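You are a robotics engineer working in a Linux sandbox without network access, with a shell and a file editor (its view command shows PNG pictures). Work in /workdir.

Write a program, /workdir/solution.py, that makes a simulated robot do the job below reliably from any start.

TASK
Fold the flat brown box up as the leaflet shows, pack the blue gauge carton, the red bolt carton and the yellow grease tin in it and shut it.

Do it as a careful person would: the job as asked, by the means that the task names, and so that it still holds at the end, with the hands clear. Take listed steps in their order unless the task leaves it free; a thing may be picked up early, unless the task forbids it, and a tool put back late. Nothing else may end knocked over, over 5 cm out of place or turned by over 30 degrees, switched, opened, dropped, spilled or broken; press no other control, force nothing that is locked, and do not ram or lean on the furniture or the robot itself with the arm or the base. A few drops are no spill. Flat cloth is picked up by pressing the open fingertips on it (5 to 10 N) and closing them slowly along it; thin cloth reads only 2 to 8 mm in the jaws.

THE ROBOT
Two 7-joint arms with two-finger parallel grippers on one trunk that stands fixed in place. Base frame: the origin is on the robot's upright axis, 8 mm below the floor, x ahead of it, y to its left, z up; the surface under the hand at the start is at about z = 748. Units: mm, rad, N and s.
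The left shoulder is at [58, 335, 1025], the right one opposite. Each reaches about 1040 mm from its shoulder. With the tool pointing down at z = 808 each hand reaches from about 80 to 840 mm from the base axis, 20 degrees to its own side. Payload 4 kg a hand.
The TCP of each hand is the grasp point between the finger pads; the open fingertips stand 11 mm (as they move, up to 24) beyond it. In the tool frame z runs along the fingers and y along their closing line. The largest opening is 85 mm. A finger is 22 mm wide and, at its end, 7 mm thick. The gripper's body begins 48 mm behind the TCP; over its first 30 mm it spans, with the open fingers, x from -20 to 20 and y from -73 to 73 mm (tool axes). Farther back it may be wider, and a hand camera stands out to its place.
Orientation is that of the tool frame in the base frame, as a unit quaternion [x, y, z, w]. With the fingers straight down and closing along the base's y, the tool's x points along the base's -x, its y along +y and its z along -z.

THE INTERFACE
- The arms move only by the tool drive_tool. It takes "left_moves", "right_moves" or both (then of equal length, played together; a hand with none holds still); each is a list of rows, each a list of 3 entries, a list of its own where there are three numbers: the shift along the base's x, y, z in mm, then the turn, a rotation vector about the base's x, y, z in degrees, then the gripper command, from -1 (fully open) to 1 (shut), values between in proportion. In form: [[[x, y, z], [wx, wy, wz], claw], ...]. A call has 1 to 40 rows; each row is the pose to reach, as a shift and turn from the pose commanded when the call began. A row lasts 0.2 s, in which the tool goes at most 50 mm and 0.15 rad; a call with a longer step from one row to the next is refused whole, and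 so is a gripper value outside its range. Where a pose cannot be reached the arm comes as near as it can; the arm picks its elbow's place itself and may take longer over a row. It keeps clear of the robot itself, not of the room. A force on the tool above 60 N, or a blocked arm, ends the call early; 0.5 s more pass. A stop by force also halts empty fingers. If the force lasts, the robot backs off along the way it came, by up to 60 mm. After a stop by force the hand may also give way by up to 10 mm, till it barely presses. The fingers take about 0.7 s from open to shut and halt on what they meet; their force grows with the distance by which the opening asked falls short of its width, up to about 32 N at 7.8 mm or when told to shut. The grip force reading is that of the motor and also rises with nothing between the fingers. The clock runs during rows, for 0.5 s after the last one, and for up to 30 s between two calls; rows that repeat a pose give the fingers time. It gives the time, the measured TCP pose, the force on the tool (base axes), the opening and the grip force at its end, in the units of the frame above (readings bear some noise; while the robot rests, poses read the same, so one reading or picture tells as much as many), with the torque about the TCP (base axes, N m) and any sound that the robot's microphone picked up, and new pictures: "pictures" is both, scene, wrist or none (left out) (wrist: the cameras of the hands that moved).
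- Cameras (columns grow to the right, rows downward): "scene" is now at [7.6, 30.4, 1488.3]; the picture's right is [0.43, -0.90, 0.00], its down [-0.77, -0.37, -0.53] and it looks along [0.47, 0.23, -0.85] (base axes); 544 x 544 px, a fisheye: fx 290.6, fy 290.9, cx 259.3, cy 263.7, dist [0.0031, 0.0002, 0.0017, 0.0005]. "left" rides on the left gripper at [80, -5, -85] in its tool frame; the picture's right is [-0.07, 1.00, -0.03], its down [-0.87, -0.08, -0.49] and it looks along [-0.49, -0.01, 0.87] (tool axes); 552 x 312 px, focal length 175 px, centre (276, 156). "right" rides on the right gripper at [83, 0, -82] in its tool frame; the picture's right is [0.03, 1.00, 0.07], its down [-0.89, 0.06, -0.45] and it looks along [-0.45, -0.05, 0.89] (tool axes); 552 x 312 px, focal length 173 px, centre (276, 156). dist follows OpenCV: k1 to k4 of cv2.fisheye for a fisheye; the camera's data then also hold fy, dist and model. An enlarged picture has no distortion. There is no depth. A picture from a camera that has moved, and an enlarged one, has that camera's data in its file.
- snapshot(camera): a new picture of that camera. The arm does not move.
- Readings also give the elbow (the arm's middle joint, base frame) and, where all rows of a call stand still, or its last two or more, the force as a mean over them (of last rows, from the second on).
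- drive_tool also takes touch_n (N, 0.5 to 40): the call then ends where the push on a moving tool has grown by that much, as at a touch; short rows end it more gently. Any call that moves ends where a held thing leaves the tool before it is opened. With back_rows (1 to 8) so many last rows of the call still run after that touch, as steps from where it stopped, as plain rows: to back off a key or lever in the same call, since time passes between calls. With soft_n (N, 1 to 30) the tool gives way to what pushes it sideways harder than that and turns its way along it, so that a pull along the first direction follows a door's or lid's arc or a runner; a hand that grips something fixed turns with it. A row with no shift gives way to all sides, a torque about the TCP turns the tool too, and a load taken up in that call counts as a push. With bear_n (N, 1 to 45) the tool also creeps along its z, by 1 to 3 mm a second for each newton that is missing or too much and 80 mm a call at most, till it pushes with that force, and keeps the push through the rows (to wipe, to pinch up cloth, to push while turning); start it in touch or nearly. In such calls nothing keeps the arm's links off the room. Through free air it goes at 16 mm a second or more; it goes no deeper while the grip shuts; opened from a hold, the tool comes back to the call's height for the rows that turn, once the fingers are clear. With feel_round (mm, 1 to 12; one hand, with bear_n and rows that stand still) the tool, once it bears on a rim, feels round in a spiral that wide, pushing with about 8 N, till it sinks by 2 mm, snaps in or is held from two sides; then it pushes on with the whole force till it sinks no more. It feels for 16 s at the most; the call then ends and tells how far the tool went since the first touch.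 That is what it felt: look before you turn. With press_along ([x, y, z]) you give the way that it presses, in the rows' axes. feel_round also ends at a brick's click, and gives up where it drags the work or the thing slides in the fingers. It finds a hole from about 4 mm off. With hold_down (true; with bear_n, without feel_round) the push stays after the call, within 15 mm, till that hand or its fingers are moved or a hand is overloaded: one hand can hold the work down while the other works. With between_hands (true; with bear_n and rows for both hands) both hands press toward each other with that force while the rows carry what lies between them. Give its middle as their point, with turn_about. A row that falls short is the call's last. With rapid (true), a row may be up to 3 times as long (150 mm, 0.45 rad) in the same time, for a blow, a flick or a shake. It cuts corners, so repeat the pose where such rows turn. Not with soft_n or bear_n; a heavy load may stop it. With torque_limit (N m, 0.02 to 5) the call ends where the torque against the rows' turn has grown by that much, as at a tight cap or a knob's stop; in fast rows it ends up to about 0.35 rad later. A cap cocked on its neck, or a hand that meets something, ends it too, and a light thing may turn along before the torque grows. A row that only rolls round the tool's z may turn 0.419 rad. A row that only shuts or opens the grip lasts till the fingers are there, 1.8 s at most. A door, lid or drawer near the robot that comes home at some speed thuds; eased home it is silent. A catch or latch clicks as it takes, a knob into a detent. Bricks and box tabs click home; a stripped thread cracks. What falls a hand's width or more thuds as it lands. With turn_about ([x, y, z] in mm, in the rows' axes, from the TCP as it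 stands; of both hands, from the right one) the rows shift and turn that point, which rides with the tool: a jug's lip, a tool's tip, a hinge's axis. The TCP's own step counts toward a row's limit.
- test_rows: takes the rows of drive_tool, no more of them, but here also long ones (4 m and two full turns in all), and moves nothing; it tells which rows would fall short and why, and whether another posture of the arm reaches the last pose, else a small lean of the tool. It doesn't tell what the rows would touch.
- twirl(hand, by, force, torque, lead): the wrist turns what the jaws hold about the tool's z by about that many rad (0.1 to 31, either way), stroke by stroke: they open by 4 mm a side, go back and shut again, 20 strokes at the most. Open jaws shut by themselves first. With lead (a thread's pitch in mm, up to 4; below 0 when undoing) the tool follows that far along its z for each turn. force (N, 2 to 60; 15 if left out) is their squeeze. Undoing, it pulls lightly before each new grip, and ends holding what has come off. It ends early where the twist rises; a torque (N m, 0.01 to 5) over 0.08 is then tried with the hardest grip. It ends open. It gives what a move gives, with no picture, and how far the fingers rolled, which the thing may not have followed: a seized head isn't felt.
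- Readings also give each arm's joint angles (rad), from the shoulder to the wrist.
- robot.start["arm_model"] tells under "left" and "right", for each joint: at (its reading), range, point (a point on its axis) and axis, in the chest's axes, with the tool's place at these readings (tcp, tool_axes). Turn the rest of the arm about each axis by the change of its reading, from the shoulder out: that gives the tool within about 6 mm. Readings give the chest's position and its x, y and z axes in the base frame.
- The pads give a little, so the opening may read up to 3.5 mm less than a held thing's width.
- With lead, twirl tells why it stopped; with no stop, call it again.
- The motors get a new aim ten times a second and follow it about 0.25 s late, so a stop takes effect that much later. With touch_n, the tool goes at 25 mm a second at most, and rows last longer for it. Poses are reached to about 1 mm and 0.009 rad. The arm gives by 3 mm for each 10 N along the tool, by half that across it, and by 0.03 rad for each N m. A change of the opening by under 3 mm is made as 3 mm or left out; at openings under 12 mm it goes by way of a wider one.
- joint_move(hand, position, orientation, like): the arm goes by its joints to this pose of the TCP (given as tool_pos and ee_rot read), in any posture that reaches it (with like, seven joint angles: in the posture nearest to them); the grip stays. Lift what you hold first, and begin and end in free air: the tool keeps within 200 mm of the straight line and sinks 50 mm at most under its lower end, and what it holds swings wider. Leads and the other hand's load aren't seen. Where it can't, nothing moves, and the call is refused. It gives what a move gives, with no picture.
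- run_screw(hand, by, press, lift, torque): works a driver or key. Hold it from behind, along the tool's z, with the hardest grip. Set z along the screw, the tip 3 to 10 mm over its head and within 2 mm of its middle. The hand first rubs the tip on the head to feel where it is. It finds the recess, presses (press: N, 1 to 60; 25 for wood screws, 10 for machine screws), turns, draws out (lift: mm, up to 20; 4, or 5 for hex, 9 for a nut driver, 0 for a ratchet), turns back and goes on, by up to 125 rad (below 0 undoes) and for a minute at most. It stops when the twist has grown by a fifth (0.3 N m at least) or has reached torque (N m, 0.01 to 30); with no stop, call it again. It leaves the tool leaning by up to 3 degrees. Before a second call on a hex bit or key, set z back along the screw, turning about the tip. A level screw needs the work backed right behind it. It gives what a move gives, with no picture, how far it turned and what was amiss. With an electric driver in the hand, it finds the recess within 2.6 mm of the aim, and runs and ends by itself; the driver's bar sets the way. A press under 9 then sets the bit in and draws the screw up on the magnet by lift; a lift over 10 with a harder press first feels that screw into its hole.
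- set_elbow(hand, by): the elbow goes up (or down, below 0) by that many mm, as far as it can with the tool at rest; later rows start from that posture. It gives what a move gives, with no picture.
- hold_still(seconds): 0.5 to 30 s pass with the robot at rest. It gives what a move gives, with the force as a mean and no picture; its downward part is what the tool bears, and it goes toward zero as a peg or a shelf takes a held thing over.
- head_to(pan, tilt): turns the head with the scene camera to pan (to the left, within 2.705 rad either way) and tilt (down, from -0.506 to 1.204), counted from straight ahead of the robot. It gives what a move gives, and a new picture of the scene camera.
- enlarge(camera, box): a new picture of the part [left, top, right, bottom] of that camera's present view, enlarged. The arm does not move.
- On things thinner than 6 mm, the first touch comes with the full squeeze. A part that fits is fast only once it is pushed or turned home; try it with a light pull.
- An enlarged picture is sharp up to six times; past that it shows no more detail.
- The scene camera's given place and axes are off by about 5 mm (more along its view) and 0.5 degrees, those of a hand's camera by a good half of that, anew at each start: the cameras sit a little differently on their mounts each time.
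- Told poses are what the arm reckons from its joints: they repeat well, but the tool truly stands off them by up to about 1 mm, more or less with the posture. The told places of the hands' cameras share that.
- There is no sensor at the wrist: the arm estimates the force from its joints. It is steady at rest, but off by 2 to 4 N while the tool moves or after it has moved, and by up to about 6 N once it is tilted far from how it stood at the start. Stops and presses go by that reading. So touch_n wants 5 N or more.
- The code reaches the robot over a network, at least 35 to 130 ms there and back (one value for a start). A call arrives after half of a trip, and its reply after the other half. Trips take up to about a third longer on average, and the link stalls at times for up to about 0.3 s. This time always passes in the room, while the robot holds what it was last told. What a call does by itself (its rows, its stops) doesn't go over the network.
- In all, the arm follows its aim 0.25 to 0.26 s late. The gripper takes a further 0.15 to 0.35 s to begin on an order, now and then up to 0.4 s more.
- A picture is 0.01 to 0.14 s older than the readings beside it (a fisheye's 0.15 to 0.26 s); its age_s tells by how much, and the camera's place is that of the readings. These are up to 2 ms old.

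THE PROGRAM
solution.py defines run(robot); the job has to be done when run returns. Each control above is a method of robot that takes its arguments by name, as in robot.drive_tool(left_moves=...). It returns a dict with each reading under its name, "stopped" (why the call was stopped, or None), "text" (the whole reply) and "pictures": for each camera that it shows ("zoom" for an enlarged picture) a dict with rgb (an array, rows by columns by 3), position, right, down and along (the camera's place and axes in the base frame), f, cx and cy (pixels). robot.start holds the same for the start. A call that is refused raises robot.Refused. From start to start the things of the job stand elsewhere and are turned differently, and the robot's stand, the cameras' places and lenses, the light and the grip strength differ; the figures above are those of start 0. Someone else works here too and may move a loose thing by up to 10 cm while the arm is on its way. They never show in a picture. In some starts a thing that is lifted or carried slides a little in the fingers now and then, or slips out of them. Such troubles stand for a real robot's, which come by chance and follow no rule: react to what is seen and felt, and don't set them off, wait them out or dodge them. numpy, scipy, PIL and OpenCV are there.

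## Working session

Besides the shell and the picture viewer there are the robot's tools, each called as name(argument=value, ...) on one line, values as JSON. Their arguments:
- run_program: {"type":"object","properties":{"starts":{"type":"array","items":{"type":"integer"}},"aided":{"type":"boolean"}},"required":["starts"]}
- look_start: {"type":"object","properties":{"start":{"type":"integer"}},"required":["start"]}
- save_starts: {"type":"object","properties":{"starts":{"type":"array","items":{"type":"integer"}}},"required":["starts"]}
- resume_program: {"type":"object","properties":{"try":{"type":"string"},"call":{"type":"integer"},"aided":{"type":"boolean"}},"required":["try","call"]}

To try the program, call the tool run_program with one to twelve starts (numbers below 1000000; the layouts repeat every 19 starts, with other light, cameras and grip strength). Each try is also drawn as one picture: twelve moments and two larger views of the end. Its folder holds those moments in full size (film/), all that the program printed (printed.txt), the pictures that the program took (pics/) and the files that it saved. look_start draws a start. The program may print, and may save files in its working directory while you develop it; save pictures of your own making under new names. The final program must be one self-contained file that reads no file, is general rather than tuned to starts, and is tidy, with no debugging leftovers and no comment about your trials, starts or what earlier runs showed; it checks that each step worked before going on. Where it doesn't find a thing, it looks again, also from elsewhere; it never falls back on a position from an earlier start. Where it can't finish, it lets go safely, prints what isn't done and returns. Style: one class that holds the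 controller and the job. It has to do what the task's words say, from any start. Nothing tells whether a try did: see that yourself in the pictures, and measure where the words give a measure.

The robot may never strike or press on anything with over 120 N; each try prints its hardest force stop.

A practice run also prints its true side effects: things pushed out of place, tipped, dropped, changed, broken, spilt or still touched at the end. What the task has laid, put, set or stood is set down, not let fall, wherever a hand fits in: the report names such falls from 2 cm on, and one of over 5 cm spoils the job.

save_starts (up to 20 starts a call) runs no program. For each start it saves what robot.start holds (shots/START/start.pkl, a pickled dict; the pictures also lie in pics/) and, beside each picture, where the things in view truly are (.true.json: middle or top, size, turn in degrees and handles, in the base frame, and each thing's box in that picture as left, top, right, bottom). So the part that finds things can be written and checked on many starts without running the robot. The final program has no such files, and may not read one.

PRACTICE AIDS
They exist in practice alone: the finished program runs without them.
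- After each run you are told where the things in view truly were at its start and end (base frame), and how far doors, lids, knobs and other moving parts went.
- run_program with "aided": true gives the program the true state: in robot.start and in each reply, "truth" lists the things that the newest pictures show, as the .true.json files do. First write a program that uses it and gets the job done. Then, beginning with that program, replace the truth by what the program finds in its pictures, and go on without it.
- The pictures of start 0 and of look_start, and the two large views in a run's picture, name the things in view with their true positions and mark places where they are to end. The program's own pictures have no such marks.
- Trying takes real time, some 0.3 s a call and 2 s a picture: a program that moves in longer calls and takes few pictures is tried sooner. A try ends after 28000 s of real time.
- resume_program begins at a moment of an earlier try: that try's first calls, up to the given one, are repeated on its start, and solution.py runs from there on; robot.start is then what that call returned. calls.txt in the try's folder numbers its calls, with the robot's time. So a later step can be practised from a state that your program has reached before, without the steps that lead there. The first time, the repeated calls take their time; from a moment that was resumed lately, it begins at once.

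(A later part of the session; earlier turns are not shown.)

View /workdir/check084_extra.png

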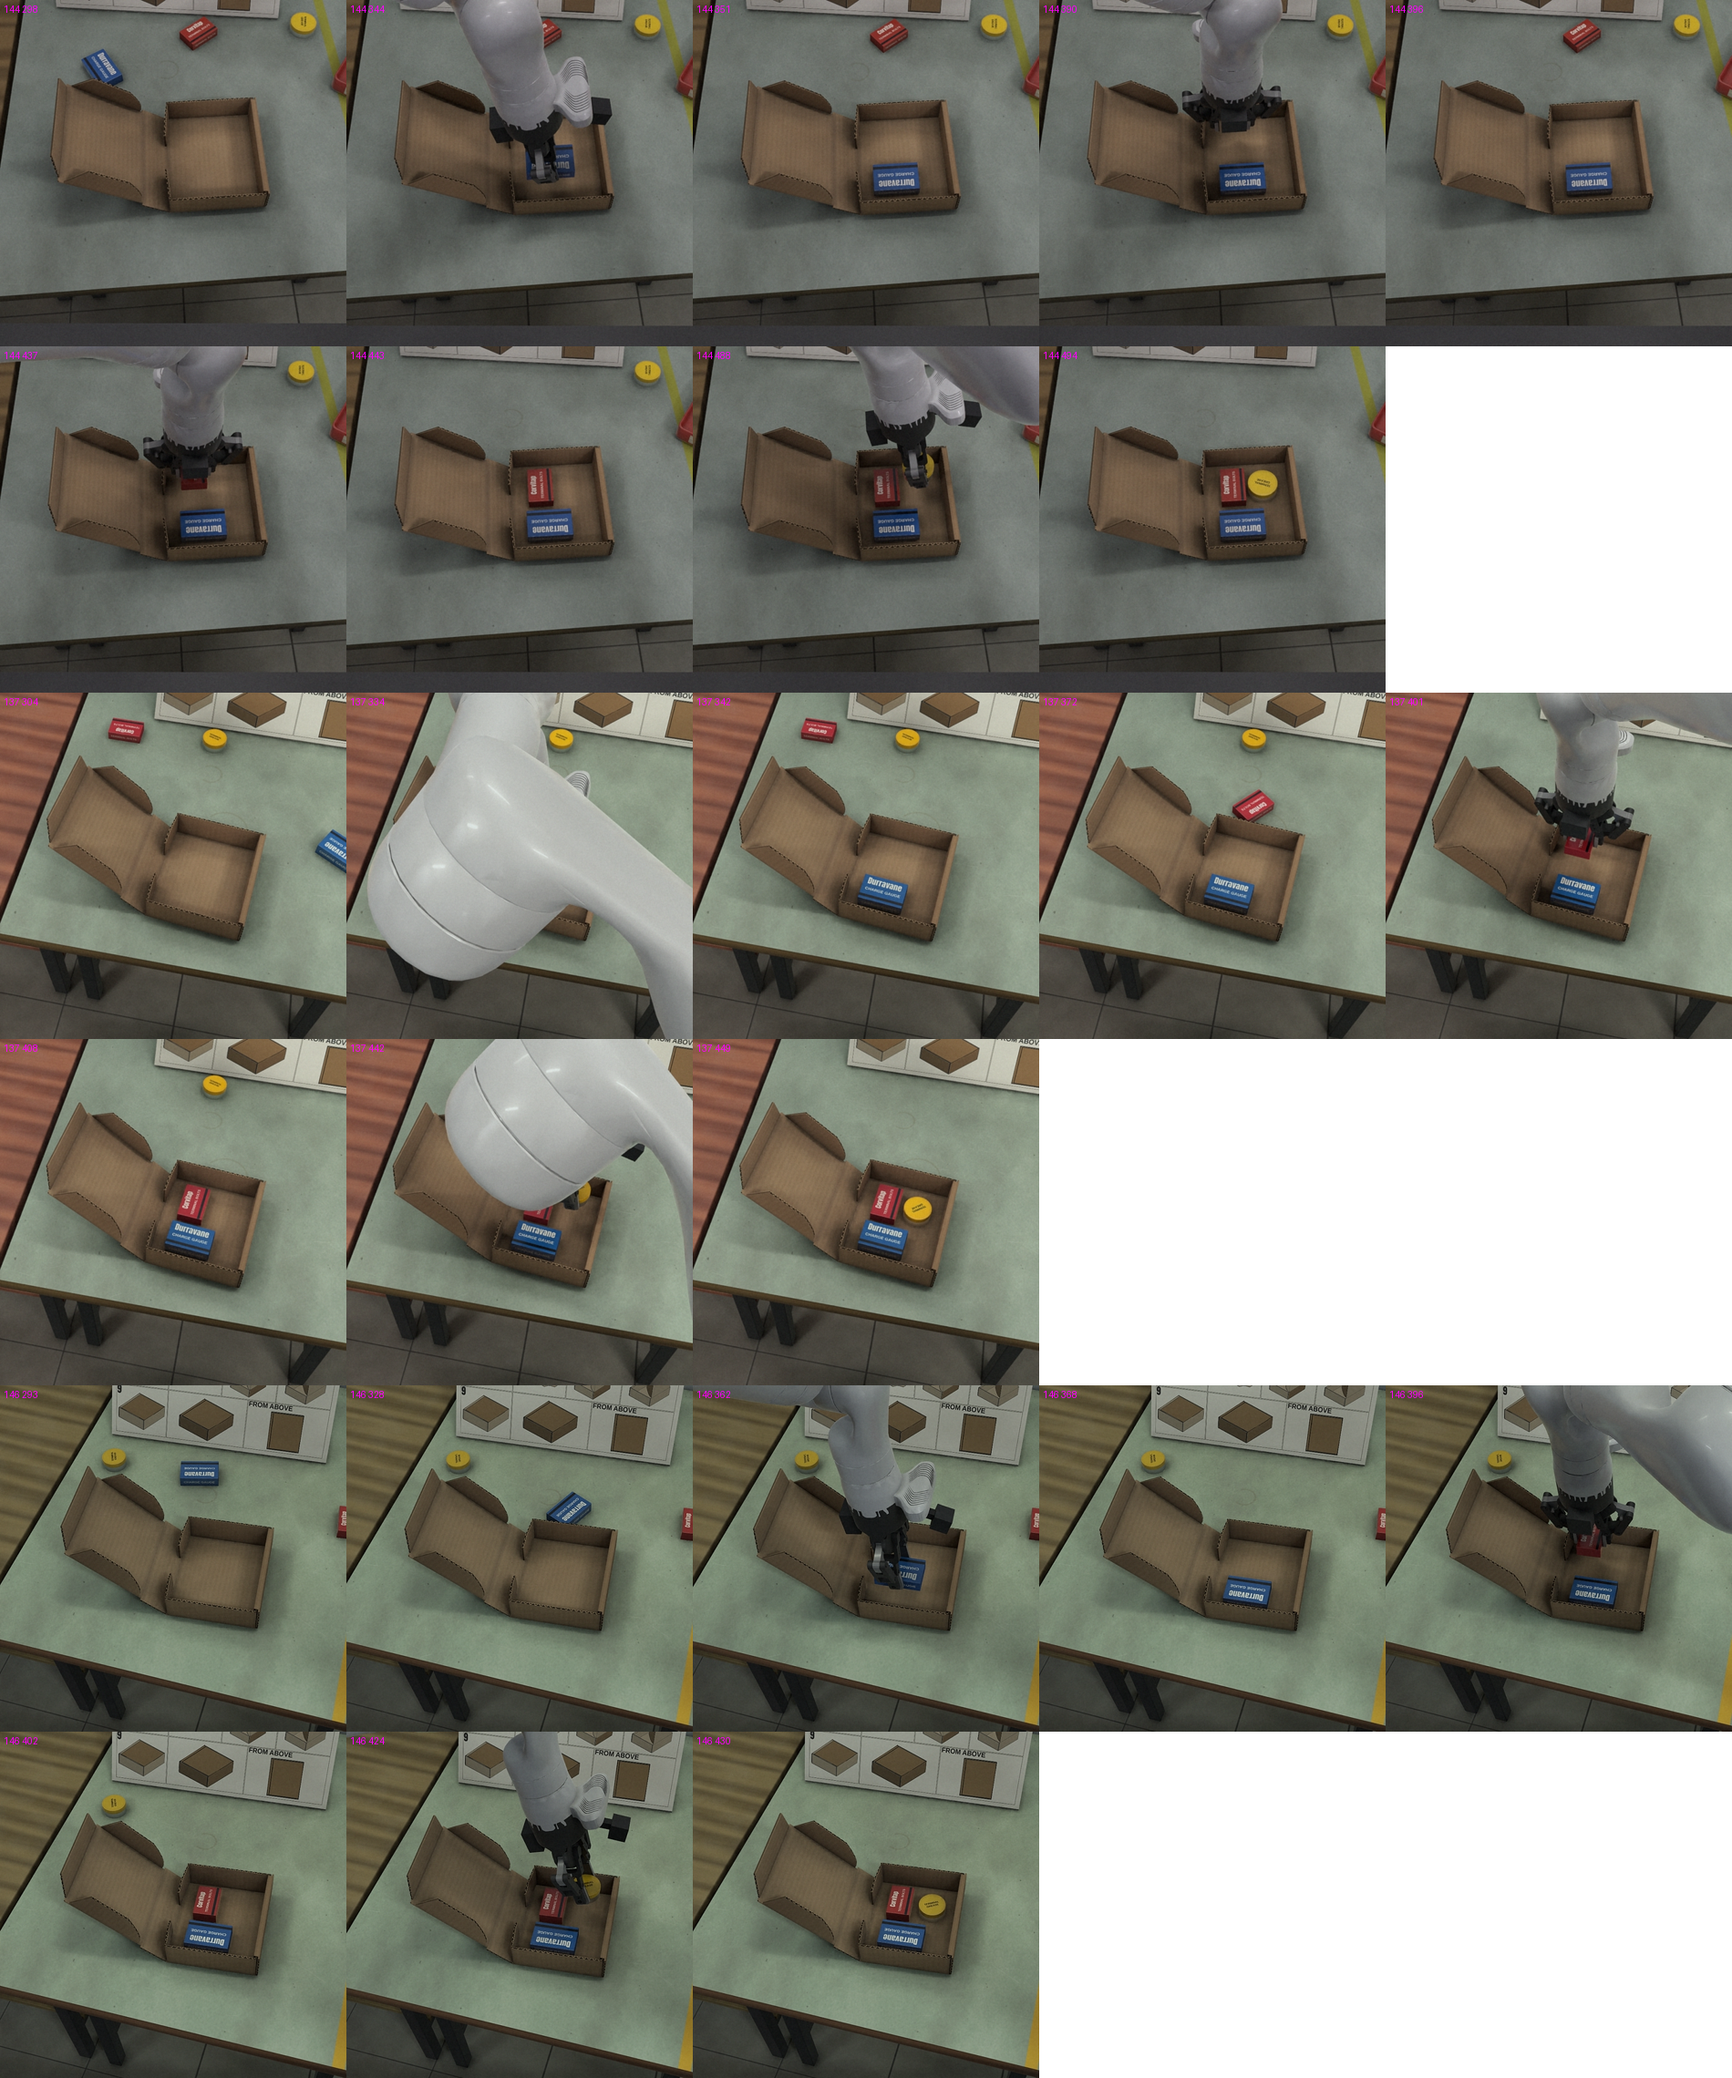

